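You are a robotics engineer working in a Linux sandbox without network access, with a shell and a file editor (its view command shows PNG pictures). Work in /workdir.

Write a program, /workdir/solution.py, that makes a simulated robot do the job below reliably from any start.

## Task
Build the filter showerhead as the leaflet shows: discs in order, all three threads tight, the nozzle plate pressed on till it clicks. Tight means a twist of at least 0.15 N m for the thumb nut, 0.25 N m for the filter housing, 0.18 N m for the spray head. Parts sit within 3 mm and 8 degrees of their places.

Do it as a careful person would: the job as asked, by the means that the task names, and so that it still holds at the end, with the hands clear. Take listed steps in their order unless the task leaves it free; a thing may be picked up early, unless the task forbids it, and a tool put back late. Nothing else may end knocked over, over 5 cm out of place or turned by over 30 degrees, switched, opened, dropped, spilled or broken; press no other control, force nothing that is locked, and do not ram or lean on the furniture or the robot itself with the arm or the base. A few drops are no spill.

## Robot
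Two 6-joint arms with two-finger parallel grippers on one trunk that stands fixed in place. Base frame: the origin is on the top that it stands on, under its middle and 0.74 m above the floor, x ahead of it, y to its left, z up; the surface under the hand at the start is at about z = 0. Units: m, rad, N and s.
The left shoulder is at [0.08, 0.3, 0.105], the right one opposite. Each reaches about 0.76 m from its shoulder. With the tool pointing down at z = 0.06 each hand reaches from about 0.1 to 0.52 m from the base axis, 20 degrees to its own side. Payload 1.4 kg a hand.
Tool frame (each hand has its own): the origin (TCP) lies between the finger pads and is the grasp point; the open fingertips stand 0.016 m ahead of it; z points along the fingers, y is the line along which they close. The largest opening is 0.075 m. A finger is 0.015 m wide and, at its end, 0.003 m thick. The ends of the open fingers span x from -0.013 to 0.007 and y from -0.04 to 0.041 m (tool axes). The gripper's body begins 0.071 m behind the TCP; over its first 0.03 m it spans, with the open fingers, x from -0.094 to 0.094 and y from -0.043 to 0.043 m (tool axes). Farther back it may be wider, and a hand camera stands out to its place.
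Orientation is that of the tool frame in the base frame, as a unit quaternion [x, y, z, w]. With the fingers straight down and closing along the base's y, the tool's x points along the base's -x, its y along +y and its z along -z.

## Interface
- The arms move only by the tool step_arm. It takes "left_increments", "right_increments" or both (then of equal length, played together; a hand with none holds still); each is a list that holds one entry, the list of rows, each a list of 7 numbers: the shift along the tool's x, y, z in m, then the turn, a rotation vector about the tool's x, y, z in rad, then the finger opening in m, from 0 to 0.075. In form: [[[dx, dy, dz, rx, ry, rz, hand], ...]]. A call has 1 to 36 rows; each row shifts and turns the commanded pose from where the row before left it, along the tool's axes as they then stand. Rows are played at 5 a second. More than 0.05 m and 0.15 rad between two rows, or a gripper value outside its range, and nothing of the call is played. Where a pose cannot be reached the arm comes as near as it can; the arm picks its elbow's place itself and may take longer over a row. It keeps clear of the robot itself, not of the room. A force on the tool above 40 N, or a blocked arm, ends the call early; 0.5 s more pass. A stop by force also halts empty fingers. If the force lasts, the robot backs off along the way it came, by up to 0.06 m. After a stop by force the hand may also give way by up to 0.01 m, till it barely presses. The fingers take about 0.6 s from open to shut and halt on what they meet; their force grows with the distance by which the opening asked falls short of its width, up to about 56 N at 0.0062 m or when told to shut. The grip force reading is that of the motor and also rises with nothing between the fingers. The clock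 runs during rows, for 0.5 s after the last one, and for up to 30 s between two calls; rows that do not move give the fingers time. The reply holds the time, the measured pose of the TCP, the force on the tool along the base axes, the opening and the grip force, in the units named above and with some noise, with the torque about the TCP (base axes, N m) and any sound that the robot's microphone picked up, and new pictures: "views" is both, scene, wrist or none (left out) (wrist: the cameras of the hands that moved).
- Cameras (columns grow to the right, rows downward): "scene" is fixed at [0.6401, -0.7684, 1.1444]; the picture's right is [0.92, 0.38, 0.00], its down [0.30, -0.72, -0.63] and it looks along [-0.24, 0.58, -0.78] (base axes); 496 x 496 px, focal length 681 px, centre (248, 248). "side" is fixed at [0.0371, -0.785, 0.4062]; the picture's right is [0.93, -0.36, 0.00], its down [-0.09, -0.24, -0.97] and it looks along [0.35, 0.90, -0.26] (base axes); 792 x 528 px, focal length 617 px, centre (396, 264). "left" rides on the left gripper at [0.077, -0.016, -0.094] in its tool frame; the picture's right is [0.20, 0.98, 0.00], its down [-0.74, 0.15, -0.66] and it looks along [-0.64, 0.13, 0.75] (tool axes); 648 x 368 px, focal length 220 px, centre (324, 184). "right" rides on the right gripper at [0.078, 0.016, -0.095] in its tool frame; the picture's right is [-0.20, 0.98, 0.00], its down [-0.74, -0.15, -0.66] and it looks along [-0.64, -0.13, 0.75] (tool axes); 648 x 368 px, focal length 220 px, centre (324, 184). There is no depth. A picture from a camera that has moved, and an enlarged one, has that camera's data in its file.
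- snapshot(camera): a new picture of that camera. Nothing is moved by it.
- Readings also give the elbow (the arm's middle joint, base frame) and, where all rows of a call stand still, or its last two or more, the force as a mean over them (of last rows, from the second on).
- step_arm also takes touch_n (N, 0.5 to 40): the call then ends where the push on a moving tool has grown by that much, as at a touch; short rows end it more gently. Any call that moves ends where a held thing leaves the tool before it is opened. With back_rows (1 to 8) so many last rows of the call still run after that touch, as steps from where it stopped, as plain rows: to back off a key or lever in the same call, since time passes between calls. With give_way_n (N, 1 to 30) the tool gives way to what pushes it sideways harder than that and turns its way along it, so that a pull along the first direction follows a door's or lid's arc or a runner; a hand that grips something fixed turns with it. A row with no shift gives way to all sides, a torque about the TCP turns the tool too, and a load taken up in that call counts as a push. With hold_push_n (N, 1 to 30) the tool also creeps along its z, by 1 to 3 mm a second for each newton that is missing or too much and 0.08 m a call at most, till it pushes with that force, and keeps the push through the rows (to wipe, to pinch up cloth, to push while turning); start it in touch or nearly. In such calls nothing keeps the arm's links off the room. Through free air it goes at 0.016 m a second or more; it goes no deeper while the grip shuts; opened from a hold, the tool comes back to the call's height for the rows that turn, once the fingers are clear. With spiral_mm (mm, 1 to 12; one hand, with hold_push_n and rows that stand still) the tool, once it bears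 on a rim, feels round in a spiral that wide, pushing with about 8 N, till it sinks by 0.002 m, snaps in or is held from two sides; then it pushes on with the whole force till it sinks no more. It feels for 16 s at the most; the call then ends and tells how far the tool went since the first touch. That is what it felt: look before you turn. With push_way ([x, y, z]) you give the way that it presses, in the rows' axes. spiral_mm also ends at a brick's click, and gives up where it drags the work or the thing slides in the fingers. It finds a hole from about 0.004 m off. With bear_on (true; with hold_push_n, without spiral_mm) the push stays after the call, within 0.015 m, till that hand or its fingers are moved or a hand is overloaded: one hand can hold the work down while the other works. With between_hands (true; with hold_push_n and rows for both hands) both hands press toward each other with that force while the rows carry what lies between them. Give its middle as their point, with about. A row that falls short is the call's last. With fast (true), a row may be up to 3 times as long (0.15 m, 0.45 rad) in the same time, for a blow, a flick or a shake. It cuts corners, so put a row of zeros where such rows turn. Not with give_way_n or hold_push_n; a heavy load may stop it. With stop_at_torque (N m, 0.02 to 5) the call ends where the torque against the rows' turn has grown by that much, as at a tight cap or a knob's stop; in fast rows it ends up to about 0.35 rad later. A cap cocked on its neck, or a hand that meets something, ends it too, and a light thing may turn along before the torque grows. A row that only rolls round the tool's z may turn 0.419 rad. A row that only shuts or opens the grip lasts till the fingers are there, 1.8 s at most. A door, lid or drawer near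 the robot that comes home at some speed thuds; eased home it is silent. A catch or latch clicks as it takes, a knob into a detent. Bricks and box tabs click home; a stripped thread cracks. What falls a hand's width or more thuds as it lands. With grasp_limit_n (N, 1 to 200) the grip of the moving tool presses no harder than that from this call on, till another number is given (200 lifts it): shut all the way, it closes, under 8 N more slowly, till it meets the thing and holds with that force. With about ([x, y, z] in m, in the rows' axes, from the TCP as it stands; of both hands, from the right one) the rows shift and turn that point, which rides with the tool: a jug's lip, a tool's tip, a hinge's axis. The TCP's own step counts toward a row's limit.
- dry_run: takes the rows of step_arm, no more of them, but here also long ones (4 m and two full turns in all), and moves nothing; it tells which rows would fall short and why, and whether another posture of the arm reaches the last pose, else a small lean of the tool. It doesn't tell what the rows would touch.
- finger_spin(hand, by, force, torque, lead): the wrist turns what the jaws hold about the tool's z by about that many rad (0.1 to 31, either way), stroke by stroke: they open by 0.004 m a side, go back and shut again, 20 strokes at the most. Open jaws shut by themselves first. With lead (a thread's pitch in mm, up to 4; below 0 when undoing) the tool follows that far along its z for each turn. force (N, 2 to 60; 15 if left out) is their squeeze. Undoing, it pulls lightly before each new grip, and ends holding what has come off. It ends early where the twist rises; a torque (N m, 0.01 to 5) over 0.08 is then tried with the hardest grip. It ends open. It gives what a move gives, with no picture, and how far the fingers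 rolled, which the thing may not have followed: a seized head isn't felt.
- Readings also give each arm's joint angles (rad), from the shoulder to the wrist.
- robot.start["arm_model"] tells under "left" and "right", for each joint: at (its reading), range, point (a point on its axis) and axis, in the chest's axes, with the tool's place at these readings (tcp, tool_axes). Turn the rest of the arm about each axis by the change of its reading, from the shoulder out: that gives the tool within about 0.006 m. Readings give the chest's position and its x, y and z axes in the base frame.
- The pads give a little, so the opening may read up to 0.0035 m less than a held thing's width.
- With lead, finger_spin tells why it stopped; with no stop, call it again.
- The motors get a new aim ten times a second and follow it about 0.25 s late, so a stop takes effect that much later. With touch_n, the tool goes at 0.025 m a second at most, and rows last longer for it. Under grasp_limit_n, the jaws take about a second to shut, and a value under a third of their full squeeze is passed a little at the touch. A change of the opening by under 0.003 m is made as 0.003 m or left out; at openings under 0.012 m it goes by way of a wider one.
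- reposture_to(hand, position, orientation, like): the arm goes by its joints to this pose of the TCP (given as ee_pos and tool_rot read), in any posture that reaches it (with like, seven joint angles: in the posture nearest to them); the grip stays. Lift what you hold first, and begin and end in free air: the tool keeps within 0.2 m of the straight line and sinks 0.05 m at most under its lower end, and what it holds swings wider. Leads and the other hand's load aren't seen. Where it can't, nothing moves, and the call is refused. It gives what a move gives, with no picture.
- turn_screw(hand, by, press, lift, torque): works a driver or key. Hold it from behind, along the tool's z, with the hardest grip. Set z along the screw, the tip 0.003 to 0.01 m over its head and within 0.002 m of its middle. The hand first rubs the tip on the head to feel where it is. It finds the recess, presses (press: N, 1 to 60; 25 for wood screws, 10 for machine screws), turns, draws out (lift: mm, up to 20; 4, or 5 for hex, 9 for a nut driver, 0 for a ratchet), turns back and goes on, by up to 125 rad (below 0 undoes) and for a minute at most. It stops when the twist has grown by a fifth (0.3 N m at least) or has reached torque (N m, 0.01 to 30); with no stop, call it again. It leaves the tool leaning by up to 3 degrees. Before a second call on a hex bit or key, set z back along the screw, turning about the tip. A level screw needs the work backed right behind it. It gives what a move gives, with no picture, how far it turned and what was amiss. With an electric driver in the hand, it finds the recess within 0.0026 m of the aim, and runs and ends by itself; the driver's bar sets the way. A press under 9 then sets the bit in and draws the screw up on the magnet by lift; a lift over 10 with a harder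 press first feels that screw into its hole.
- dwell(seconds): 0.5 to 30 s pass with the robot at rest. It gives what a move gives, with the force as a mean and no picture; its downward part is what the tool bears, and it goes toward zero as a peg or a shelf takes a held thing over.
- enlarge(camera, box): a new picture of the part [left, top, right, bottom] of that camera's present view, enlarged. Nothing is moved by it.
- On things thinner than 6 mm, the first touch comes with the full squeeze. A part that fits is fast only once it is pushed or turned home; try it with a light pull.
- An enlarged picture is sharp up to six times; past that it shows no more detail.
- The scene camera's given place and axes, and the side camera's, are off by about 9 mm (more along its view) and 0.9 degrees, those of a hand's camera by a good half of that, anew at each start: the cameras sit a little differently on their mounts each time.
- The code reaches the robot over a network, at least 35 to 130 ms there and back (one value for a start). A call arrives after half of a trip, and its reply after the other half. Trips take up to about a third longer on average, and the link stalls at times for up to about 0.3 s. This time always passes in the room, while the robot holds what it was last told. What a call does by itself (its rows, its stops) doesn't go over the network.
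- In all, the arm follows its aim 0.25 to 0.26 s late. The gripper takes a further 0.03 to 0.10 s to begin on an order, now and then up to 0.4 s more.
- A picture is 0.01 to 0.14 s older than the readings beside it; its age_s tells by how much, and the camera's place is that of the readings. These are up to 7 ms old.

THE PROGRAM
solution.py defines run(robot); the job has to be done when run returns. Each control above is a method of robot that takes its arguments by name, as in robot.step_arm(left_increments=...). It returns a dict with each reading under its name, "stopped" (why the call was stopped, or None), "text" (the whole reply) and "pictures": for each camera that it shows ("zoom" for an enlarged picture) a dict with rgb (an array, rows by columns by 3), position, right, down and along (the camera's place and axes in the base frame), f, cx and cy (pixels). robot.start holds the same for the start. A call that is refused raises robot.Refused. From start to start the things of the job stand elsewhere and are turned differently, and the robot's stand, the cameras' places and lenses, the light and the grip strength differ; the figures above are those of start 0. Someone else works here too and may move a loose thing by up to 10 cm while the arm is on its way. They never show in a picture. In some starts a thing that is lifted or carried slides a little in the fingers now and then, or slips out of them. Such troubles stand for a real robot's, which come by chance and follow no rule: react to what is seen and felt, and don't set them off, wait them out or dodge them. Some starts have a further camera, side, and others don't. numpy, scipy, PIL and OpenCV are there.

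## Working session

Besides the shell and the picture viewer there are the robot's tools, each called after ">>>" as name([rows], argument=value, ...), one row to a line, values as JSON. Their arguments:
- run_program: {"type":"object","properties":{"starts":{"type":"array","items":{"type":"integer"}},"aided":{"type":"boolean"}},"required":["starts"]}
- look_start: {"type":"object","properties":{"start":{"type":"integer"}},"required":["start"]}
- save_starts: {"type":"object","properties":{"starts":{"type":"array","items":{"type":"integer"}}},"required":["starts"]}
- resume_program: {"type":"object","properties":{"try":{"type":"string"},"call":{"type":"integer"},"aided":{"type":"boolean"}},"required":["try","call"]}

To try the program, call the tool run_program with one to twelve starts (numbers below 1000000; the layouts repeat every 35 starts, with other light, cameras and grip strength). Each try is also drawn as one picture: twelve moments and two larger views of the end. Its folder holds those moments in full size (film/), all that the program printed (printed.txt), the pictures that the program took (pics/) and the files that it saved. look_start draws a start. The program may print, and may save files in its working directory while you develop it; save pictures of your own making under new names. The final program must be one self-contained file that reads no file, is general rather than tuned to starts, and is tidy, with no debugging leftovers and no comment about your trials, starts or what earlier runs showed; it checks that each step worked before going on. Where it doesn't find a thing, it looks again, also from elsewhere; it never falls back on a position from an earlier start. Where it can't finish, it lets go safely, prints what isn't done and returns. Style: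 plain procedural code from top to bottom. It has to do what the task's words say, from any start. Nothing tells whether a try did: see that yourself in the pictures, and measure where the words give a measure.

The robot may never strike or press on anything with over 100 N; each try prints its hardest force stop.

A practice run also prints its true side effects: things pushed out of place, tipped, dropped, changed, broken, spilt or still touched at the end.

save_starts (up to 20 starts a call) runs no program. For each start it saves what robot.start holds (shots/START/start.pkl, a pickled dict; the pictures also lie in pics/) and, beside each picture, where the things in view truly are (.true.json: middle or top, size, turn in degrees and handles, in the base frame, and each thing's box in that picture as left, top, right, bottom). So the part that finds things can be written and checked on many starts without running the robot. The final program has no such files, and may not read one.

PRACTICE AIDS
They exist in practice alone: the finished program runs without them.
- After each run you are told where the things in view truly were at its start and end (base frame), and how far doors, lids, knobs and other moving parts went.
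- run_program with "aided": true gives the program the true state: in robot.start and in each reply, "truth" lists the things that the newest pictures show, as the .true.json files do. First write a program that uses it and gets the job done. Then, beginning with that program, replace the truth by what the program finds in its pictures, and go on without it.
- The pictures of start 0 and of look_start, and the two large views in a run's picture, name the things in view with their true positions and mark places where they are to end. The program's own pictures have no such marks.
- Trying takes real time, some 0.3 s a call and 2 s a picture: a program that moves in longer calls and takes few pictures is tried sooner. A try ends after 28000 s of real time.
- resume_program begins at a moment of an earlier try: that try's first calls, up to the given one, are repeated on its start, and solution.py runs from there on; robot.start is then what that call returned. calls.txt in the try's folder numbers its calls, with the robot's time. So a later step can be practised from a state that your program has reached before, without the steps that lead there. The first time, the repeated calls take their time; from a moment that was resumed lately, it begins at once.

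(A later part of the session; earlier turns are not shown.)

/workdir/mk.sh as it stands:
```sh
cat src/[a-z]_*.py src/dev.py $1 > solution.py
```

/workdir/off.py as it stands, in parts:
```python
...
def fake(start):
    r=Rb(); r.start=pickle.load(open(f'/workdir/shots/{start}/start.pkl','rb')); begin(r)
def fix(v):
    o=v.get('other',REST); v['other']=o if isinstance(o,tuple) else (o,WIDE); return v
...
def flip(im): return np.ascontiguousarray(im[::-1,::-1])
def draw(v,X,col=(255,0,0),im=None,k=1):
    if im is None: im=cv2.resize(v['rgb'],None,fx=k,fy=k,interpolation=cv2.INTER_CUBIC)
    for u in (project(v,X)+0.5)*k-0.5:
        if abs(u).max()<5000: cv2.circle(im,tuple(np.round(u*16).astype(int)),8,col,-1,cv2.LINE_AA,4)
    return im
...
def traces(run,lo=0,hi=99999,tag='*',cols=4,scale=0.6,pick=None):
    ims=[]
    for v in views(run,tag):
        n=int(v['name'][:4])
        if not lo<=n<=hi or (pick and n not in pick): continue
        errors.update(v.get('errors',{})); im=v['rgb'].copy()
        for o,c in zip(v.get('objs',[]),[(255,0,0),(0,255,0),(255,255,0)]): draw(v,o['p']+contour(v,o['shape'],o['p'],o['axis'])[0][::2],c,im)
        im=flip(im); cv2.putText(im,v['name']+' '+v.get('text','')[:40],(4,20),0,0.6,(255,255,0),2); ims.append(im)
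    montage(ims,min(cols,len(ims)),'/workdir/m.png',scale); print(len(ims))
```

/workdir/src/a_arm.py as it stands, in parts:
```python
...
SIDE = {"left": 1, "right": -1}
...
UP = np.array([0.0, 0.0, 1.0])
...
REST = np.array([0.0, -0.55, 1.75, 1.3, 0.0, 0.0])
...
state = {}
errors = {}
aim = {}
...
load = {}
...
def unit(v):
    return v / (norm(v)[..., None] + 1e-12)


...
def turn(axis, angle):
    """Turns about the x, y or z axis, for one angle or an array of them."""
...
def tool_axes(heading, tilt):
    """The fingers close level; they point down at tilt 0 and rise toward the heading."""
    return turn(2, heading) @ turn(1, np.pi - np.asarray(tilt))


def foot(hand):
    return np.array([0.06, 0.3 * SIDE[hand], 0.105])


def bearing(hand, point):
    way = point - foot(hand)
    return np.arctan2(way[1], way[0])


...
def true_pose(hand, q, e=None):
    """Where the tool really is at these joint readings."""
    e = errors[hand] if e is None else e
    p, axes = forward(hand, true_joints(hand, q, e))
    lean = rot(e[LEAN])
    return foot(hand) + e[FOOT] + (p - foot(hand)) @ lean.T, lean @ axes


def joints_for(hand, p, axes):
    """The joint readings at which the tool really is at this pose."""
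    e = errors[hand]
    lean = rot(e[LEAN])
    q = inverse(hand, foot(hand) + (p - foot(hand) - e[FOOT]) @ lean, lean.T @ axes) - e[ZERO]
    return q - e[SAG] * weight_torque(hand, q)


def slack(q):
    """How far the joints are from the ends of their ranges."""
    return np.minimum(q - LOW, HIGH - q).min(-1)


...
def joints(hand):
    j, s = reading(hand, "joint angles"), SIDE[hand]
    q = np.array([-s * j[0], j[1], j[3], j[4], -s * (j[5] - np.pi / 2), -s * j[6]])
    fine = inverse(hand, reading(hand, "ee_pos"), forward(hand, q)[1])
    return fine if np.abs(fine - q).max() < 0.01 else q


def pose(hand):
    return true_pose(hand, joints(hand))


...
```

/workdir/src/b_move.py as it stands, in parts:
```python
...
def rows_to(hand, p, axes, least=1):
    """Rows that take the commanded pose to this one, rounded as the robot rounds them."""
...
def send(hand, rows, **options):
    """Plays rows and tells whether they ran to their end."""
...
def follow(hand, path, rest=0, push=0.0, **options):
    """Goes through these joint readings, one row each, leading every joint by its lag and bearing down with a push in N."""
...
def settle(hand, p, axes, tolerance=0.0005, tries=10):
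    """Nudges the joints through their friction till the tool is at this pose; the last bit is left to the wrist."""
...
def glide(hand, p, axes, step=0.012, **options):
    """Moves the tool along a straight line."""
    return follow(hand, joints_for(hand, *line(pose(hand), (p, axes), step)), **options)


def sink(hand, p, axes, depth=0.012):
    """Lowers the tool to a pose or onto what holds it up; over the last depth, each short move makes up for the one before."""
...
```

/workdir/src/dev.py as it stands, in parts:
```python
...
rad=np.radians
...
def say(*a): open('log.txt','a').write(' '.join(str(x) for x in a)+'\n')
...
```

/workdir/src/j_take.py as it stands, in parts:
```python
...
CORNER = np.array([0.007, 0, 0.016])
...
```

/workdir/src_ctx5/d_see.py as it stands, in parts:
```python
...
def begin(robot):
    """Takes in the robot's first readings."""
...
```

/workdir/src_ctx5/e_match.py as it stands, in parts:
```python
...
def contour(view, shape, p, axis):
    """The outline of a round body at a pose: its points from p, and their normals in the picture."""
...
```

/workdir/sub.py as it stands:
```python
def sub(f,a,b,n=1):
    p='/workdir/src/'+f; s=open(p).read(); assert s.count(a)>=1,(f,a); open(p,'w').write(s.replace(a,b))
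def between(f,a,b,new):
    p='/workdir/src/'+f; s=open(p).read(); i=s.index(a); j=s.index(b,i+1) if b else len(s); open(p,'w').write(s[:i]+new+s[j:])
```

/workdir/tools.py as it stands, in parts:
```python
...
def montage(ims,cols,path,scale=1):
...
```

```bash
cd /workdir; cut -c1-150 runs/045_start2/log.txt; echo; sed -n '/checkpoint thumb/,$p' runs/045_start0/log.txt | cut -c1-150
```

```text
leaf:109 boar:0 stan:108 copp:98 clay:86 zeol:109 carb:100 thum:101 firs:99 seco:101 calc:72 spra:97 nozz:97 flow:92 hous:0 seal:0 wash:0
== checkpoint survey call 57 t 135.1 cpu 66
seal right 0.05 shift (inf,)
  take [48. 36.] [ 343. -220.   17.] [0.01 0.01 1.  ]
  look 59 seal 0.61 [-0.4  1.  -0.6] [-0. -0.  1.]
  look 63 seal 0.63 [ 0.6 -0.8  0.2] [ 0. -0.  1.]
  at [ 0.4 -0.2 -0.2]
  grip n70 F [ 0.  -0.5  0.1] w 0.003 g 12.2
  tower 76 right 0.69 0.57 [-1.   0.6  0.1] [ 1.9  0.5 84. ] [-0.3  0.3]
  tower 77 left 0.80 0.60 [-0.5 -0.4  0. ] [ 1.2  1.5 84.1] [-0.   0.3]
  off [1.9 0.5 2.1] [-0.   0.3]
  sunk [ 1.2  1.8 74.2] n88 F [0.7 1.9 1.6] w 0.003 g 12.8
  comb 95 right 0.65 [ 0.  -0.3  0.2]
  combed 63.9
  pushed 6 60.4 n112 F [3.7 0.8 2.1] w 0.051 g 0.1
  combed 114 -4.1
STOP 115 stopped in row 10 (right hand): the force on the tool passed its limit at 45 N (the readings are from after the stop); the commanded pose is 
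== checkpoint stopped call 117 t 239.5 cpu 67

== checkpoint thumb nut call 720 t 1167.8 cpu 81
housing None inf shift (np.float64(0.1427788023434366), 'right')
  take [130.   0.] [ 558. -223.   29.] [ 0.66  0.75 -0.  ]
  look 722 housing 0.14 [-5.   7.   0.3] [0.62 0.79 0.02]
  near 1.05 [ 0.4825 -0.2517  0.0272]
  again 728 housing
  again 728 housing
housing None inf shift (np.float64(0.2170436944933828), 'right')
  take [110.   0.] [ 483. -252.   27.] [0.84 0.55 0.03]
  look 730 housing 0.51 [-1.7  2.1 -3.9] [0.83 0.56 0.05]
  look 732 housing 0.39 [ 2.2 -1.8 -0.7] [0.83 0.56 0.06]
  at [-0.8 -0.7 -0.5]
  grip n739 F [-0.2  0.3  0.1] w 0.0573 g 27.8
housing left 0.12 shift (inf,)
  take [66.  0.] [167.  63.  29.] [0.5  0.87 0.  ]
  look 752 housing 0.35 [ 9.9 -4.2  1.3] [0.51 0.86 0.02]
  look 754 housing 0.36 [-1.2 -2.   0.7] [0.5  0.86 0.01]
  at [ 0.6 -0.2 -0.4]
  grip n761 F [ 0.9 -0.6  0.7] w 0.0566 g 28.8
  tower 769 left 0.52 0.52 [-0.   1.5  0. ] [ -1.8   0.2 159.8] [-0.   0.2]
  tower 770 right 0.34 0.35 [-1.8  0.5 -0.2] [ -0.9  -1.7 163.1] [1.1 0.6]
  off [-0.2 -1.2 -1.5] [0.2 0. ]
  sunk [ -0.4   0.8 149.4] n782 F [ 0.  -1.3 -0.9] w 0.0566 g 28.2
  landed [-1.3 -0.9 84.2] n783 F [-6.1  8.3  7.8] w 0.0566 g 29.1
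  tower 785 left 0.53 0.51 [-0.3  1.2 -0.1] [ -4.7   4.  155.7] [0.2 0.2]
  tower 786 right 0.39 0.51 [-1.8  0.5 -0.2] [ -2.5   2.1 153.2] [1.7 0.3]
  off [-2.6  2.1 -8.5] [ 0.8 -0.4]
  tower 789 left 0.50 0.47 [-0.   2.1 -0. ] [ -0.4   0.1 165.4] [-1.6  1.1]
  tower 790 right 0.36 0.46 [-1.7  0.3 -0.2] [  0.4   0.3 163.6] [0.5 0.7]
  off [-0.2 -0.   1.5] [-0.4  0.2]
  sunk [ -1.2   0.5 150. ] n801 F [0.3 0.2 0.1] w 0.0566 g 28.4
  landed [ 0.6 -1.1 86.1] n802 F [-6.6  6.4  8.2] w 0.0567 g 29.2
  tower 804 left 0.49 0.51 [ 0.3  1.8 -0. ] [ -3.3   3.3 154.4] [-1.   0.6]
  tower 805 right 0.40 0.35 [-1.6  0.6 -0.2] [ -4.1   1.3 152.6] [3.  0.1]
  off [-3.4  1.8 -9.5] [ 1.  -1.2]
  tower 808 left 0.48 0.51 [ 0.1  3.1 -0.2] [  1.2   0.6 164.4] [-1.   0.9]
  tower 809 right 0.37 0.44 [-2.2  0.3 -0.2] [  1.9   0.4 163. ] [0.5 0.6]
  off [ 0.6 -0.5  0.7] [-0.2  0.2]
  sunk [  0.1   1.2 150. ] n818 F [ 0.3  0.4 -0.3] w 0.0566 g 28.5
  landed [ 2.5 -2.5 86.4] n819 F [-6.   8.1  6.8] w 0.0566 g 28.6
  tower 821 left 0.54 0.49 [ 0.5  2.1 -0. ] [ -2.3   3.4 155. ] [-1.4  0.8]
  tower 822 right 0.40 0.42 [-1.9  0.4 -0.2] [ -2.    2.  153.9] [-0.4 -0.3]
  off [-0.6  1.5 -8.6] [-0.3 -0.1]
  sunk [ -1.5   2.1 150.2] n832 F [ 1.1 -0.7 -0.6] w 0.0566 g 28.8
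  landed [-0.9 -2.  87. ] n833 F [-6.7  8.2  6.1] w 0.0566 g 29.0
  tower 835 left 0.50 0.47 [ 0.   1.5 -0.1] [ -3.4   3.2 154.1] [-0.7  0.6]
  tower 836 right 0.40 0.46 [-1.7  0.4 -0.2] [ -2.    2.3 152. ] [0.7 0.2]
  off [ -1.3   2.9 -10. ] [ 0.2 -0.2]
  tower 841 left 0.55 0.51 [ 0.2  1.1 -0.1] [ -2.    1.5 159.5] [0.1 0.3]
  tower 842 right 0.39 0.41 [-2.   0.4 -0.1] [ -1.6   0.2 158.2] [ 0.9 -0.7]
  off [-0.1  1.3 -4.1] [ 1.1 -0.6]
  sunk [ -1.6  -0.4 149.3] n852 F [ 0.6 -0.3 -0.3] w 0.0566 g 29.2
  landed [ 2.2 -0.9 86.6] n853 F [-6.2  6.1  7.1] w 0.0567 g 29.4
  tower 855 left 0.50 0.49 [0.6 2.2 0. ] [ -3.7   2.1 153.5] [-0.8  0.8]
  tower 856 right 0.40 0.36 [-1.8  0.5 -0.2] [ -3.2   0.7 151.8] [3.9 1. ]
  off [ -3.3   2.1 -10.3] [ 1.2 -0.9]
  tower 859 left 0.55 0.51 [ 0.5  2.5 -0.3] [ -1.7  -0.2 163. ] [-1.7  1.6]
  tower 860 right 0.35 0.45 [-2.   0.5 -0.1] [ -0.6  -0.5 161.7] [0.3 1.1]
  off [-1.8  0.2 -0.6] [-0.6  0.6]
  sunk [  0.   -0.8 151.5] n872 F [-0.8 -0.6 -0.8] w 0.0566 g 28.2
  landed [-0.3 -1.7 86.2] n873 F [-8.3  8.9  8.6] w 0.0567 g 29.3
== checkpoint stopped call 874 t 1367.9 cpu 88
```

```bash
cd /workdir && sed -n '/checkpoint second/,$p' runs/045_start1/log.txt | cut -c1-130
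```

```text
== checkpoint second mesh call 589 t 874.2 cpu 86
thumb nut None inf shift (np.float64(0.024950609124096936), 'left')
  take [20. -6.] [388. 249.   0.] [0. 0. 1.]
  look 592 thumb nut 0.75 [-0.2  1.8  0.4] [0. 0. 1.]
  look 596 thumb nut 0.82 [-0.4 -0.7  0.3] [0. 0. 1.]
  at [-2.7  0.5 -3. ]
  grip n603 F [-0.2  0.2 -0.3] w 0.0264 g 27.0
thumb nut right 0.01 shift (inf,)
  take [38. 30.] [380. 100.   0.] [0. 0. 1.]
  look 617 thumb nut 0.73 [-0.5 -1.2 -0.5] [0. 0. 1.]
  look 622 thumb nut 0.78 [ 1.5 -1.2  0.8] [0. 0. 1.]
  at [-1.6 -1.8 -2.8]
  grip n629 F [-1.5 -1.2  0.5] w 0.027 g 25.9
  tower 634 right 0.49 0.57 [ 0.5 -0.7 -0.1] [  0.4  -0.3 177.3] [1.2 1.4]
  tower 635 left 0.47 0.53 [ 1.9 -1.4  0.3] [  2.1   1.8 176.8] [-0.9  0.6]
  off [2.3 1.6 1.1] [-0.2  0.1]
  tower 640 right 0.47 0.54 [-0.  -0.2 -0.1] [ -0.6  -1.2 174.9] [0.9 1. ]
  tower 641 left 0.47 0.53 [ 1.9 -1.4  0.3] [ -0.9  -0.7 175.3] [-0.6  0.8]
  off [-0.4 -1.  -0.9] [0.2 0.3]
  sunk [ -0.4   0.3 164.1] n654 F [-1.3  0.5  1. ] w 0.027 g 26.9
  screw right [ 38.  48. 118. -12.]
  stroke -12.0 0.03 164.0 163.7 0.0252
  stroke -12.0 0.05 163.4 160.8 0.0252
  stroke -12.0 0.09 162.8 161.5 0.0255
  stroke -12.0 0.05 162.3 161.7 0.0258
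  stroke -11.0 0.06 161.7 160.3 0.026
  stroke -12.0 0.04 161.1 159.5 0.0265
  stroke -12.0 0.03 160.5 159.6 0.0269
  stroke -12.0 0.06 160.0 158.4 0.027
  stroke -12.0 0.09 159.4 158.5 0.0269
  stroke -12.0 0.04 158.8 158.4 0.0265
  stroke -12.0 -0.02 158.2 157.0 0.0253
  stroke -12.0 0.07 157.7 156.7 0.0252
  stroke -11.0 0.03 157.1 155.9 0.0257
  stroke -12.0 0.03 156.5 155.7 0.0262
  stroke -12.0 0.07 155.9 155.0 0.0265
  stroke -12.0 0.0 155.4 155.0 0.0269
STOP 782 stopped in row 17 (right hand): the torque grew by the amount asked; the commanded pose is now the measured one
  twists [-0.03  0.09  0.13  0.17  0.19  0.23  0.25  0.14]
  stroke 37.0 0.14 155.0 153.3 0.0269
STOP 797 stopped in row 3 (right hand): the torque grew by the amount asked; the commanded pose is now the measured one
  twists [-0.01  0.09  0.3 ]
  stroke 107.0 0.3 155.0 154.6 0.025
  tower 809 right 0.51 0.59 [1.5 0.9 0.3] [ -0.9  -0.3 155.3] [0.1 0.4]
== checkpoint thumb nut call 810 t 1332.2 cpu 90
housing right 0.57 shift (inf,)
  take [78.  6.] [ 474. -401.   28.] [-0.3  -0.95 -0.  ]
  look 812 housing 0.52 [-0.9 -0.6  0.7] [-0.3  -0.95  0.  ]
  look 816 housing 0.61 [0.7 0.5 3. ] [-0.3  -0.95 -0.02]
  at [-0.2 -0.3 -1.3]
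  grip n823 F [ 0.2  0.5 -0.3] w 0.0575 g 27.1
  tower 831 right 0.28 0.53 [-0.4  0.3  0.3] [ -0.   -2.1 156.4] [0.8 1.2]
  tower 832 left 0.50 0.69 [ 1.8 -1.   0.3] [ -0.8   0.9 157.5] [-1.7  0.9]
  off [ 1.4 -0.7 -6. ] [-0.5  0. ]
  sunk [ -0.5  -1.2 149.2] n843 F [-0.9 -0.2  0.6] w 0.0575 g 27.2
  landed [ 0.1 -1.  71.3] n847 F [-10.5 -10.6   6.3] w 0.0575 g 27.2
  screw right [ 60.  48. 123.  18.]
  stroke 19.0 0.04 70.7 68.7 0.0568
  stroke 19.0 0.04 70.2 68.9 0.0575
  stroke 19.0 0.03 69.8 65.0 0.057
  stroke 19.0 0.08 69.3 67.4 0.057
  stroke 19.0 0.06 68.9 67.2 0.0575
  stroke 19.0 0.05 68.4 66.1 0.0566
  stroke 19.0 0.04 67.9 64.6 0.0571
  stroke 19.0 0.0 67.5 64.2 0.0575
  stroke 19.0 0.04 67.0 66.5 0.0566
  stroke 18.0 0.0 66.5 65.9 0.0573
STOP 936 stopped in row 10 (right hand): the torque grew by the amount asked; the commanded pose is now the measured one
  twists [-0.06  0.26  0.22  0.15  0.31  0.45  0.63]
  stroke 79.0 0.63 66.1 65.3 0.0564
  tower 952 right 0.36 0.71 [2.2 1.3 0.6] [ 0.5  0.1 65.5] [-0.6  0.3]
== checkpoint housing call 953 t 1604.6 cpu 91
flow limiter right 0.01 shift (inf,)
  take [42. 18.] [ 310. -215.    0.] [0. 0. 1.]
  look 955 flow limiter 0.85 [-1.   0.1  1.2] [0. 0. 1.]
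  look 959 flow limiter 0.80 [ 0.5 -0.   0.1] [0. 0. 1.]
  at [-0.8  0.4 -0.2]
  grip n966 F [ 0.3 -0.7  1. ] w 0.0121 g 13.2
  tower 971 right 0.47 0.58 [-2.2 -1.   0.3] [  1.   -0.9 204.1] [1.5 0.5]
  tower 972 left 0.46 0.43 [-1.4  0.6  0.2] [  2.7  -1.1 203.9] [-0.3  0.5]
  off [ 1.6 -0.4  0. ] [ 0.7 -0.2]
  sunk [ -0.5  -0.4 188.9] n984 F [0.6 1.2 0.5] w 0.0119 g 13.5
  landed [  0.7  -0.  186.9] n986 F [-1.  -0.9  3.2] w 0.0119 g 13.3
  tower 989 left 0.48 0.69 [-0.9 -0.2 -0. ] [  0.4  -0.2 186.2] [ 0.7 -0.5]
== checkpoint flow limiter call 989 t 1646.4 cpu 92
washer right 0.03 shift (inf,)
  take [42. 66.] [ 231. -279.   16.] [-0.01 -0.01  1.  ]
  look 992 washer 0.67 [0.4 0.5 1.1] [-0.01 -0.01  1.  ]
  look 997 washer 0.72 [ 0.  -0.1  0.8] [-0. -0.  1.]
  at [-0.9  1.1 -0.5]
  grip n1004 F [-0.2 -1.   0.9] w 0.0 g 0.0
  near 1.33 [ 0.2302 -0.2779  0.0126]
  again 1012 washer
  again 1012 washer
washer right 0.78 shift (np.float64(0.2960102497834575), 'right')
  take [  0. -36.] [ 230. -278.   13.] [-0.46  0.42  0.78]
  look 1014 washer 0.76 [-1.2 -0.1  2.8] [-0.48  0.47  0.74]
  look 1016 washer 0.82 [0.3 0.1 0.3] [-0.49  0.47  0.73]
  at [1.  0.6 2. ]
  grip n1023 F [ 0.4 -1.   0.5] w 0.0 g 28.1
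  near 0.88 [ 0.2452 -0.2395  0.0082]
  again 1031 washer
  again 1031 washer
washer right 1.66 shift (np.float64(0.8829096991725418), 'right')
  take [-20. 114.] [ 245. -240.    8.] [ 0.22 -0.82  0.53]
  look 1033 washer 0.31 [-1.7  2.1 -0.4] [ 0.16 -0.77  0.62]
  look 1038 washer 0.35 [0.3 0.9 1.7] [ 0.15 -0.78  0.6 ]
  at [ 0.  -0.2  2.7]
STOP 1044 stopped in row 1 (right hand): the force on the tool passed its limit at 40 N (the readings are from after the stop); th
  grip n1047 F [0.9 0.6 0.6] w 0.0015 g 13.6
washer right 0.03 shift (inf,)
  take [42. 18.] [ 280. -360.    0.] [0. 0. 1.]
  look 1061 washer 0.70 [2.1 9.2 0.5] [-0.01 -0.    1.  ]
  look 1063 washer 0.73 [-0.3  1.1  0.4] [-0. -0.  1.]
  at [-0.2  0.3 -0.6]
  grip n1070 F [0.4 1.  1.2] w 0.0014 g 33.7
  tower 1076 right 0.43 0.32 [-2.8 -0.4  0.3] [  0.5   0.5 210.6] [-0.5 -3.4]
  tower 1077 left 0.40 0.17 [-0.1  0.   0.1] [ -0.6   2.2 208.1] [9. 3.]
  off [ 0.5  0.5 -2.4] [-0.5 -3.4]
STOP 1078 stopped in row 2 (right hand): the held thing left the tool; the commanded pose is now the measured one
SLIP washer [301. -48. 210.]
  near 0.8 [0.3507 0.0116 0.0164]
  again 1087 washer
  again 1087 washer
washer left 0.16 shift (inf,)
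  take [ 50. -48.] [351.  12.  16.] [ 0.25 -0.27  0.93]
  look 1089 washer 0.10 [-2.8 -4.5  0.3] [ 0.2  -0.27  0.94]
  near 0.85 [ 0.382  -0.0881  0.0056]
  again 1095 washer
  again 1095 washer
washer None inf shift (inf, None)
== checkpoint stopped call 1095 t 1840.5 cpu 98
```

```bash
cd /workdir && sed -i 's/^def views(run,tag=.\*.): .*/def views(run,tag="*"): return [fix(dict(pickle.load(open(f,"rb")),name=f.split("\/")[-1][:-4])) for f in sorted(glob.glob(f"\/workdir\/runs\/{run}{chr(42) if len(run)==3 else str()}\/views\/*_{tag}.pkl"))]/' off.py && cat > tr.py <<'E'
from off import *
fake(0)
ims=[]
kw=dict(a.split('=') for a in sys.argv[1:] if '=' in a); cols=int(kw.get('cols',4)); scale=float(kw.get('scale',0.6)); plain=kw.get('plain')
for spec in [a for a in sys.argv[1:] if '=' not in a]:
    run,st,sel=spec.split(':')
    for f in sorted(glob.glob(f'runs/{run}_start{st}/views/*.pkl')):
        b=os.path.basename(f)[:-4]; n=int(b[:4])
        if not any((x.isalpha() and b.endswith('_'+x)) or (not x.isalpha() and int(x.split('-')[0])<=n<=int(x.split('-')[-1])) for x in sel.split(',')): continue
        v=fix(pickle.load(open(f,'rb'))); errors.update(v.get('errors',{})); im=v['rgb'].copy()
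        if not plain:
            for o,c in zip(v.get('objs',[]),[(255,0,0),(0,255,0),(255,255,0)]):
                if o['shape'] is not None: draw(v,o['p']+contour(v,o['shape'],o['p'],o['axis'])[0][::2],c,im)
        im=flip(im); cv2.putText(im,f'{st}:{b} '+v.get('text','')[:36],(4,20),0,0.6,(255,255,0),2); ims.append(im)
montage(ims,min(cols,len(ims)),'/workdir/m.png',scale); print(len(ims))
E
python3 tr.py 045:2:76-114 045:0:comb,combed 045:1:95-160 cols=4 scale=0.6; grep -A12 -m1 sunk runs/045_start[014]/log.txt | cut -c15-120 | grep -E "sunk|comb|push"
```

```text
22
0/log.txt:  sunk [ 1.5 -0.5 72.5] n92 F [0.5 1.  1.8] w 0.0029 g 10.7
0/log.txt-  comb 99 left 0.73 [-1.2  2.7 -0. ]
0/log.txt-  combed 65.9
0/log.txt-  pushed 6 64.1 n116 F [-0.1 -0.9  5.5] w 0.051 g 0.0
0/log.txt-  combed 118 0.2
0/log.txt-  comb 124 left 0.77 [-1.   2.1  0.4]
0/log.txt-  combed 66.7
0/log.txt-  pushed 6 64.4 n140 F [-0.9  1.2  8.1] w 0.051 g 0.1
0/log.txt-  combed 142 1.1
1/log.txt:  sunk [ 0.6  7.5 77.5] n90 F [-1.6  5.5  2.7] w 0.0034 g 11.2
1/log.txt-  sunk [ 0.2  4.7 75. ] n109 F [-4.8  1.9  4.6] w 0.0034 g 11.8
4/log.txt:  sunk [ 1.2  1.6 73.6] n87 F [0.3 1.3 1. ] w 0.0029 g 14.0
4/log.txt-  comb 93 right 0.80 [-1.4 -1.3 -0. ]
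4/log.txt-  combed 74.5
4/log.txt-  pushed 6 66.6 n107 F [0.5 0.5 6. ] w 0.051 g 0.1
4/log.txt-  combed 109 3.2
4/log.txt-  comb 114 right 0.72 [-1.1 -0.9  0.6]
4/log.txt-  combed 68.7
4/log.txt-  pushed 6 66.6 n132 F [-0.3  0.1  8.8] w 0.051 g 0.0
4/log.txt-  combed 134 2.9
4/log.txt-  comb 138 right 0.70 [-1.1 -0.1 -0.1]
4/log.txt-  combed 69.9
4/log.txt-  pushed 6 64.8 n157 F [0.1 0.4 6.8] w 0.051 g 0.1
4/log.txt-  combed 159 1.2
```

View /workdir/m.png

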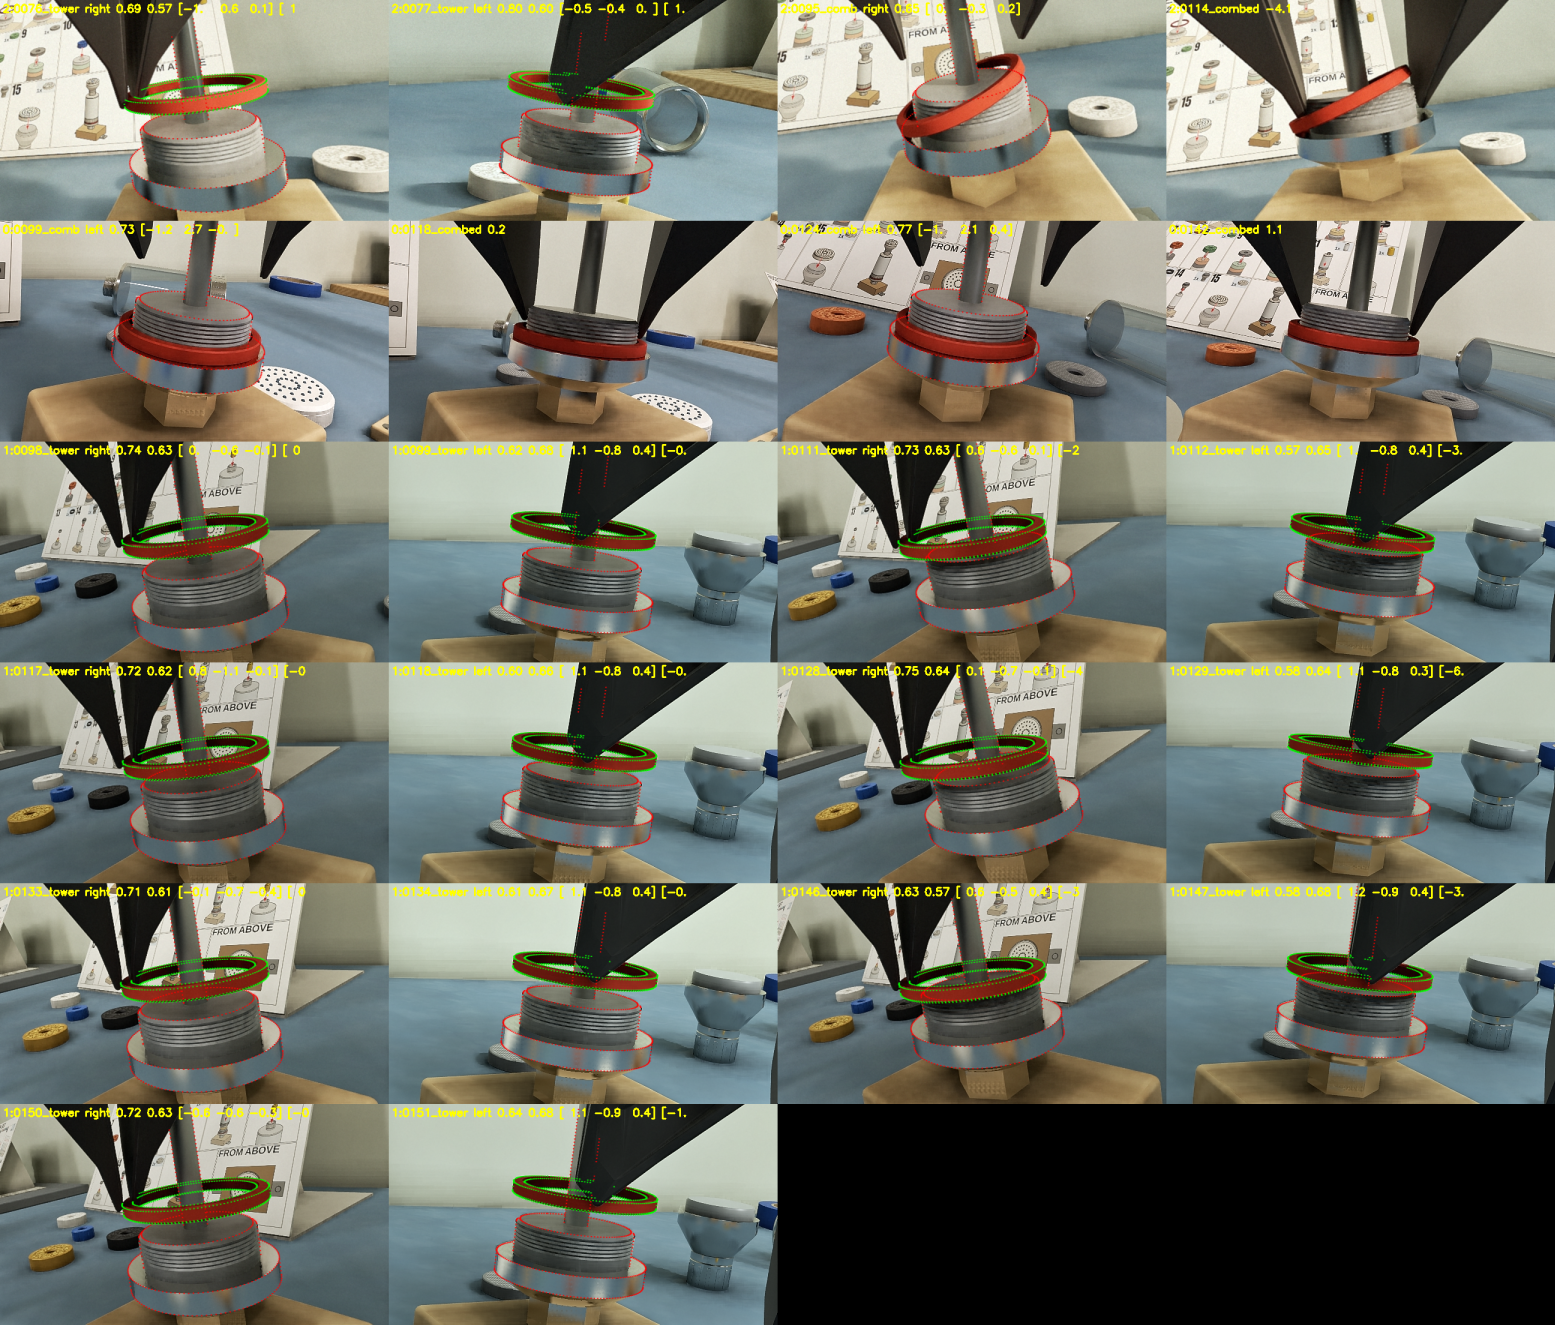

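```bash
cd /workdir && cat > t1.py <<'E'
from off import *
fake(0)
for st in (0,1,2,4):
    for f in sorted(glob.glob(f'runs/045_start{st}/views/*_tower.pkl')):
        v=pickle.load(open(f,'rb'))
        if v['objs'][1]['name']!='seal' or v['gap']>0.01: continue
        errors.update(v['errors']); p,A=true_pose(v['hand'],v['q']); T,S=v['objs']
        top=T['p']+T['axis']*0.168
        print(st,f[-14:-10],'tilt',np.degrees(np.arccos(-A[2,2])).round(1),'roll',np.degrees(A[2,1]).round(1),'rod top',np.round((top-p)@A*1000,1),'ring',np.round((S['p']-p-A@CORNER)@turn(2,np.arctan2(A[1,2],A[0,2]))*1000,1),'ringroll',np.degrees(S['axis']@A[:,1]).round(1),v['gap'])
E
python3 t1.py; sed -n '/^seal/,/checkpoint seal/p' runs/045_start1/log.txt | grep -E "sunk|comb|push|take|at "; python3 tr.py 045:1:992-1077 045:4:1000-1060 plain=1 cols=5 scale=0.48; sed -n '/checkpoint housing/,$p' runs/045_start4/log.txt | cut -c1-130 | head -40
```

```text
0 0074 tilt 48.4 roll 0.5 rod top [-52.6 -27.4 -43.2] ring [ -3.2 -27.6  -1.5] ringroll 1.0 0.0029
0 0078 tilt 46.8 roll 1.3 rod top [-56.3 -26.5 -41.8] ring [  1.7 -26.8  -2.9] ringroll 0.7 0.0029
0 0084 tilt 46.6 roll 0.9 rod top [-55.3 -25.8 -40. ] ring [  2.  -26.8  -2.9] ringroll 0.3 0.0029
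1 0077 tilt 44.0 roll 0.6 rod top [-51.  -25.7 -44.7] ring [  2.  -27.8  -2.3] ringroll 1.7 0.0034
1 0080 tilt 44.7 roll 1.4 rod top [-53.3 -26.8 -42.7] ring [  1.6 -27.8  -2.7] ringroll 1.7 0.0034
1 0092 tilt 47.5 roll 4.4 rod top [-55.5 -26.8 -45.1] ring [  0.7 -27.8  -4.1] ringroll 1.5 0.0034
1 0098 tilt 44.7 roll 1.7 rod top [-51.9 -25.9 -41.9] ring [  1.5 -27.8  -3. ] ringroll 1.4 0.0034
1 0111 tilt 45.8 roll 3.0 rod top [-57.2 -27.3 -45.7] ring [  0.8 -27.7  -3.6] ringroll 1.3 0.0034
1 0117 tilt 44.0 roll 1.0 rod top [-53.4 -26.4 -44.1] ring [  1.8 -27.8  -2.8] ringroll 1.3 0.0034
1 0128 tilt 44.8 roll 4.9 rod top [-54.7 -26.6 -46.3] ring [ -0.3 -27.6  -4.6] ringroll 1.1 0.0034
1 0133 tilt 44.1 roll 1.0 rod top [-52.3 -25.9 -42.7] ring [  1.6 -27.7  -2.8] ringroll 1.1 0.0034
1 0146 tilt 43.9 roll 1.9 rod top [-58.3 -28.  -46.4] ring [  1.5 -27.8  -3.3] ringroll 1.1 0.0034
1 0150 tilt 44.0 roll 0.9 rod top [-52.7 -26.1 -39.7] ring [  2.  -27.9  -2.9] ringroll 1.1 0.0034
2 0076 tilt 47.8 roll 0.3 rod top [-54.1 -26.7 -41. ] ring [  0.7 -27.6  -0.5] ringroll 0.7 0.003
4 0073 tilt 47.5 roll -0.6 rod top [-54.6 -27.4 -42.2] ring [ -0.2 -26.3  -0.6] ringroll -0.7 0.0031
4 0078 tilt 48.4 roll -0.6 rod top [-57.2 -27.4 -39.2] ring [  1.6 -27.6  -1. ] ringroll -0.4 0.0031
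  take [44. 84.] [ 231. -214.   18.] [ 0.02 -0.06  1.  ]
  at [ 1.1 -0.4  0.5]
  sunk [ 0.6  7.5 77.5] n90 F [-1.6  5.5  2.7] w 0.0034 g 11.2
  sunk [ 0.2  4.7 75. ] n109 F [-4.8  1.9  4.6] w 0.0034 g 11.8
  sunk [-3.1  6.4 75.6] n126 F [-8.9 -0.1  5.9] w 0.0032 g 11.0
  sunk [-1.1  2.7 74.5] n144 F [-5.8 -4.   5.3] w 0.0032 g 11.3
  sunk [-0.8  1.5 74.1] n159 F [-1.7  1.4  0.3] w 0.0034 g 11.6
  comb 166 right 0.67 [-0.5  0.8  0.2]
  combed 66.6
  pushed 6 64.4 n184 F [-0.8 -1.5  9.4] w 0.0513 g 0.1
  combed 186 0.5
  comb 190 right 0.71 [-0.7  0.4  0.1]
  combed 65.9
  pushed 6 64.5 n208 F [ 0.3 -0.6  6.2] w 0.0513 g 0.0
  combed 210 0.8
18
== checkpoint housing call 944 t 1636.5 cpu 88
flow limiter right 0.01 shift (inf,)
  take [42. -6.] [ 595. -356.    0.] [0. 0. 1.]
  look 946 flow limiter 0.84 [-3.  -1.  -1.3] [0. 0. 1.]
  look 950 flow limiter 0.83 [0.1 1.2 0.1] [0. 0. 1.]
  at [-2.  -0.  -5.2]
  grip n957 F [-1.3  0.2 -0.6] w 0.012 g 10.0
  tower 962 right 0.58 0.48 [-2.  -1.   0.3] [ -2.7  -1.7 206.2] [8.  2.2]
  tower 963 left 0.45 0.39 [-1.9  0.7 -0. ] [  1.7  -0.9 205.3] [0.5 1.4]
  off [0.7 0.1 1.7] [ 2.6 -0.7]
  sunk [ -0.9   0.4 190.4] n974 F [1.  0.6 0.9] w 0.012 g 9.9
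  landed [  0.5  -0.6 190. ] n977 F [-0.6 -0.4  2.6] w 0.012 g 9.2
  tower 979 right 0.52 0.42 [-1.  -1.7  0.4] [ -3.5  -1.7 203. ] [5.7 1.8]
  tower 980 left 0.50 0.40 [-1.8  0.8 -0. ] [  1.4  -1.4 202. ] [-1.7  0.4]
  off [-0.1  0.1 -1.5] [ 0.1 -1.2]
  sunk [ -0.2   0.6 194.4] n990 F [-0.5  0.4  0.9] w 0.012 g 9.4
  tower 992 right 0.59 0.43 [-2.8 -1.3  0.2] [ -2.   -1.5 203.4] [5.7 1.8]
  tower 993 left 0.46 0.37 [-1.9  0.8 -0. ] [  1.5   0.1 202.7] [-0.5  0.4]
  off [ 0.2 -0.5 -0.9] [ 0.8 -0.8]
  sunk [  0.8   1.3 194.6] n1004 F [0.3 0.1 0.7] w 0.012 g 9.5
  tower 1006 right 0.60 0.41 [-2.  -1.3  0.2] [ -0.8  -0.5 202. ] [2.6 1. ]
  tower 1007 left 0.47 0.40 [-1.7  0.6 -0. ] [  2.   -1.  201.5] [-1.   0.5]
  off [ 1.4 -0.7 -2.3] [-0.1 -0.4]
  sunk [ -0.5   1.3 193.8] n1017 F [-2.1 -0.9  3.4] w 0.012 g 9.5
  tower 1019 right 0.54 0.42 [-2.3 -0.6  0.3] [ -0.7  -0.1 201.5] [ 2.5 -0.4]
  tower 1020 left 0.49 0.37 [-1.8  0.7 -0. ] [  0.5   0.3 201.2] [-0.7  0.9]
  off [ 1.3  1.1 -2.7] [ 1.1 -1. ]
  sunk [ -0.6  -0.5 190.8] n1032 F [1.3 1.1 1.5] w 0.012 g 10.2
  landed [  0.2   0.3 190.2] n1035 F [0.9 0.5 1.8] w 0.012 g 9.9
  tower 1037 right 0.57 0.39 [-2.4 -1.4 -0.1] [ -2.2  -0.4 202.4] [2.1 2.5]
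  tower 1038 left 0.47 0.39 [-1.8  0.7 -0. ] [  1.4  -0.5 202.2] [-2.  -0.1]
  off [-0.6  1.7 -1.7] [-2.2  0.3]
  sunk [  0.1  -1.2 190.5] n1051 F [0.8 0.3 0.9] w 0.012 g 10.1
  landed [  0.9  -0.7 190.3] n1054 F [-0.5 -0.2  2.8] w 0.012 g 10.1
== checkpoint stopped call 1055 t 1750.9 cpu 90
```

View /workdir/m.png

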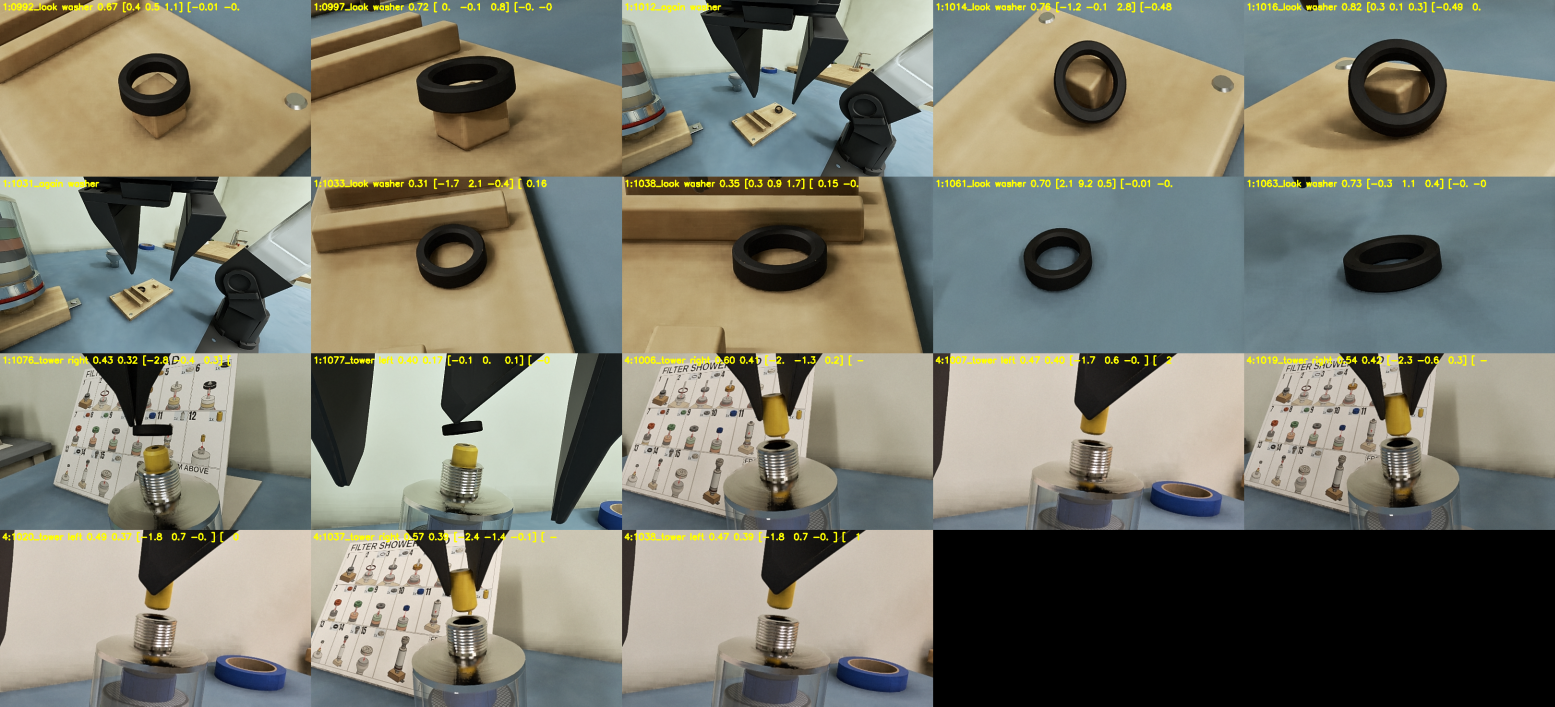

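```bash
cd /workdir && cat > ed.py <<'E'
from sub import *
between('b_move.py','def sink','def fingers','''def sink(hand, p, axes, depth=0.012):
    """Lowers the tool to a pose or onto what holds it up; over the last depth, each short move makes up for the one before."""
    left = np.clip(pose(hand)[0][2] - p[2] - 0.002, 0, depth)
    out = unit((p - foot(hand)) * [1, 1, 0])
    across = np.cross(UP, out)
    free, gaps = glide(hand, p + left * UP, axes, 0.003), []
    while free:
        off = p - pose(hand)[0]
        gaps.append(-off[2])
        if gaps[-1] < 0.0006 or (len(gaps) > 6 and gaps[-7] - gaps[-1] < 0.0015):
            break
        step = np.clip(min(left, gaps[-1]), 0.0008, 0.0015)
        left = min(left, gaps[-1]) - step
        shift = 0.6 * (off @ out) * out + (abs(off @ across) > 0.0005) * (off @ across) * across - step * UP
        free = send(hand, rows_to(hand, aim[hand][0] + shift, aim[hand][1]))
    state["gaps"] = np.round(np.array(gaps) * 1000, 1)  # dev


''')
E
python3 ed.py; cat > e27.py <<'E'
def run(robot):
    begin(robot)
    for h in SIDE: follow(h,np.linspace(joints(h),REST,9)[1:])
    dice=np.random.RandomState(0)
    for hand,x,y in (('right',0.3,-0.3),('right',0.45,-0.3),('right',0.58,-0.35),('right',0.62,-0.25),('left',0.28,0.3),('left',0.42,0.3)):
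        p=np.array([x,y,0.1]); R=turn(2,bearing(hand,p))
        for tilt,dh in ((42,0),(20,10),(38,40),(42,-30)):
            axes=tool_axes(bearing(hand,p)+rad(dh),rad(tilt)); q=joints_for(hand,p+0.075*UP,axes)
            if slack(q)<0.04: continue
            follow(hand,np.linspace(joints(hand),q,15)[1:],1)
            glide(hand,p+0.022*UP,axes,0.01); settle(hand,p+0.02*UP,axes,0.001,4); g=p+dice.randn(3)*0.001
            sink(hand,g,axes,0.009); say(hand,x,tilt,dh,np.round((pose(hand)[0]-g)@R*1000,1),state['gaps'])
E
sh mk.sh e27.py
```

```text
(no output)
```

>>> run_program(starts=[4], aided=true)

```text
start 4: the program ran to its end; ended at 268 s after 199 calls; force stops 0; side effects: none; picture: runs/046_start4/film.png
truly, at the start (base frame, m): housing seal middle [0.34, -0.215, 0.02], turned -90.0 degrees; mesh screen middle [0.211, -0.059, 0.004], turned 176.0 degrees; copper filter disc middle [0.141, 0.086, 0.007], turned 41.0 degrees; calcium filter disc middle [0.319, -0.014, 0.007], turned -157.0 degrees; carbon filter disc middle [0.422, 0.171, 0.007], turned 87.0 degrees; clay filter disc middle [0.219, 0.269, 0.007], turned -37.0 degrees; zeolite filter disc middle [0.42, 0.318, 0.007], turned 56.0 degrees; mesh screen middle [0.5, 0.087, 0.004], turned -38.0 degrees; flow limiter middle [0.578, -0.352, 0.01], turned 149.0 degrees; rubber washer middle [0.34, -0.28, 0.02], turned -90.0 degrees; thumb nut middle [0.309, 0.197, 0.007], turned 23.0 degrees; filter housing middle [0.554, -0.449, 0.029], turned -12.0 degrees; spray head middle [0.518, -0.053, 0.031], turned 68.0 degrees; nozzle plate middle [0.223, -0.153, 0.007], turned 92.0 degrees; leaflet middle [0.679, 0.232, 0.133], turned -89.0 degrees
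truly, at the end (base frame, m): housing seal middle [0.34, -0.215, 0.02], turned -90.0 degrees; mesh screen middle [0.211, -0.059, 0.004], turned 176.0 degrees; copper filter disc middle [0.141, 0.086, 0.007], turned 41.0 degrees; calcium filter disc middle [0.319, -0.014, 0.007], turned -157.0 degrees; carbon filter disc middle [0.422, 0.171, 0.007], turned 87.0 degrees; clay filter disc middle [0.219, 0.269, 0.007], turned -37.0 degrees; zeolite filter disc middle [0.42, 0.318, 0.007], turned 56.0 degrees; mesh screen middle [0.5, 0.087, 0.004], turned -38.0 degrees; flow limiter middle [0.578, -0.352, 0.01], turned 149.0 degrees; rubber washer middle [0.34, -0.28, 0.02], turned -90.0 degrees; thumb nut middle [0.309, 0.197, 0.007], turned 23.0 degrees; filter housing middle [0.554, -0.449, 0.029], turned -12.0 degrees; spray head middle [0.518, -0.053, 0.031], turned 68.0 degrees; nozzle plate middle [0.223, -0.153, 0.007], turned 92.0 degrees; leaflet middle [0.679, 0.232, 0.133], turned -89.0 degrees; masking tape middle [0.73, -0.61, 0.013], turned -95.0 degrees
```

```bash
cd /workdir && cat runs/046*/log.txt
```

```text
right 0.3 42 0 [-0.4 -0.  -0.8] [ 6.2  5.3  2.3  1.3  1.2 -0.8]
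right 0.3 20 10 [ 0.3 -0.7 -0.2] [ 6.6  4.7  4.2  1.6  0.8 -0.2]
right 0.3 38 40 [ 0.9 -0.8  0.3] [6.6 5.1 2.5 2.3 1.4 0.3]
right 0.3 42 -30 [ 0.8 -0.2 -0.3] [ 9.1  7.4  6.2  5.   4.1  2.8  0.8  0.8  0.9 -0.3]
right 0.45 42 0 [0.8 0.1 0.5] [8.9 6.9 5.3 4.6 2.7 0.5]
right 0.45 20 10 [0.5 0.2 0.1] [8.8 8.1 7.6 5.4 5.1 2.7 1.3 1.4 1.4 0.1]
right 0.45 38 40 [-0.6  0.  -0.6] [ 7.1  5.   4.   4.   1.8 -0.6]
right 0.45 42 -30 [-0.2  0.1  0.4] [6.7 4.7 4.  2.4 0.4]
right 0.58 42 0 [ 0.4  0.1 -0. ] [ 8.7  3.7  3.8  3.8  3.3  3.3  1.6  0.8 -0. ]
right 0.58 42 -30 [-0.4  0.2 -1.2] [12.4 10.1  7.   7.1  4.9  4.2  2.3  2.8  0.8  0.7  0.7 -1.2]
right 0.62 42 0 [-0.2  0.5  0.1] [5.9 5.  5.2 5.3 5.5 6.3 3.7 3.1 1.9 0.1]
left 0.28 42 0 [ 0.3 -0.   0.1] [9.5 7.2 6.6 5.7 3.8 2.3 2.4 0.1]
left 0.28 20 10 [0.8 0.5 0.6] [9.4 7.9 7.  5.3 4.3 3.4 1.7 1.  0.6]
left 0.28 38 40 [0.2 0.1 0.2] [6.8 5.6 4.3 2.9 0.6 0.2]
left 0.28 42 -30 [-0.3 -0.8 -0.1] [ 6.6  4.5  3.9  2.7  0.9 -0.1]
left 0.42 42 0 [-0.2  0.2 -0.1] [ 9.2  7.8  7.6  6.9  5.2  3.5  1.7  0.7 -0.1]
left 0.42 20 10 [-0.7  0.   0.3] [5.9 5.4 3.6 3.7 3.8 2.3 0.3]
left 0.42 38 40 [ 0.   0.  -0.2] [ 6.3  6.2  3.8  2.6  1.5 -0.2]
left 0.42 42 -30 [0.2 0.  0.4] [7.  4.4 3.3 2.5 2.  0.4]
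```

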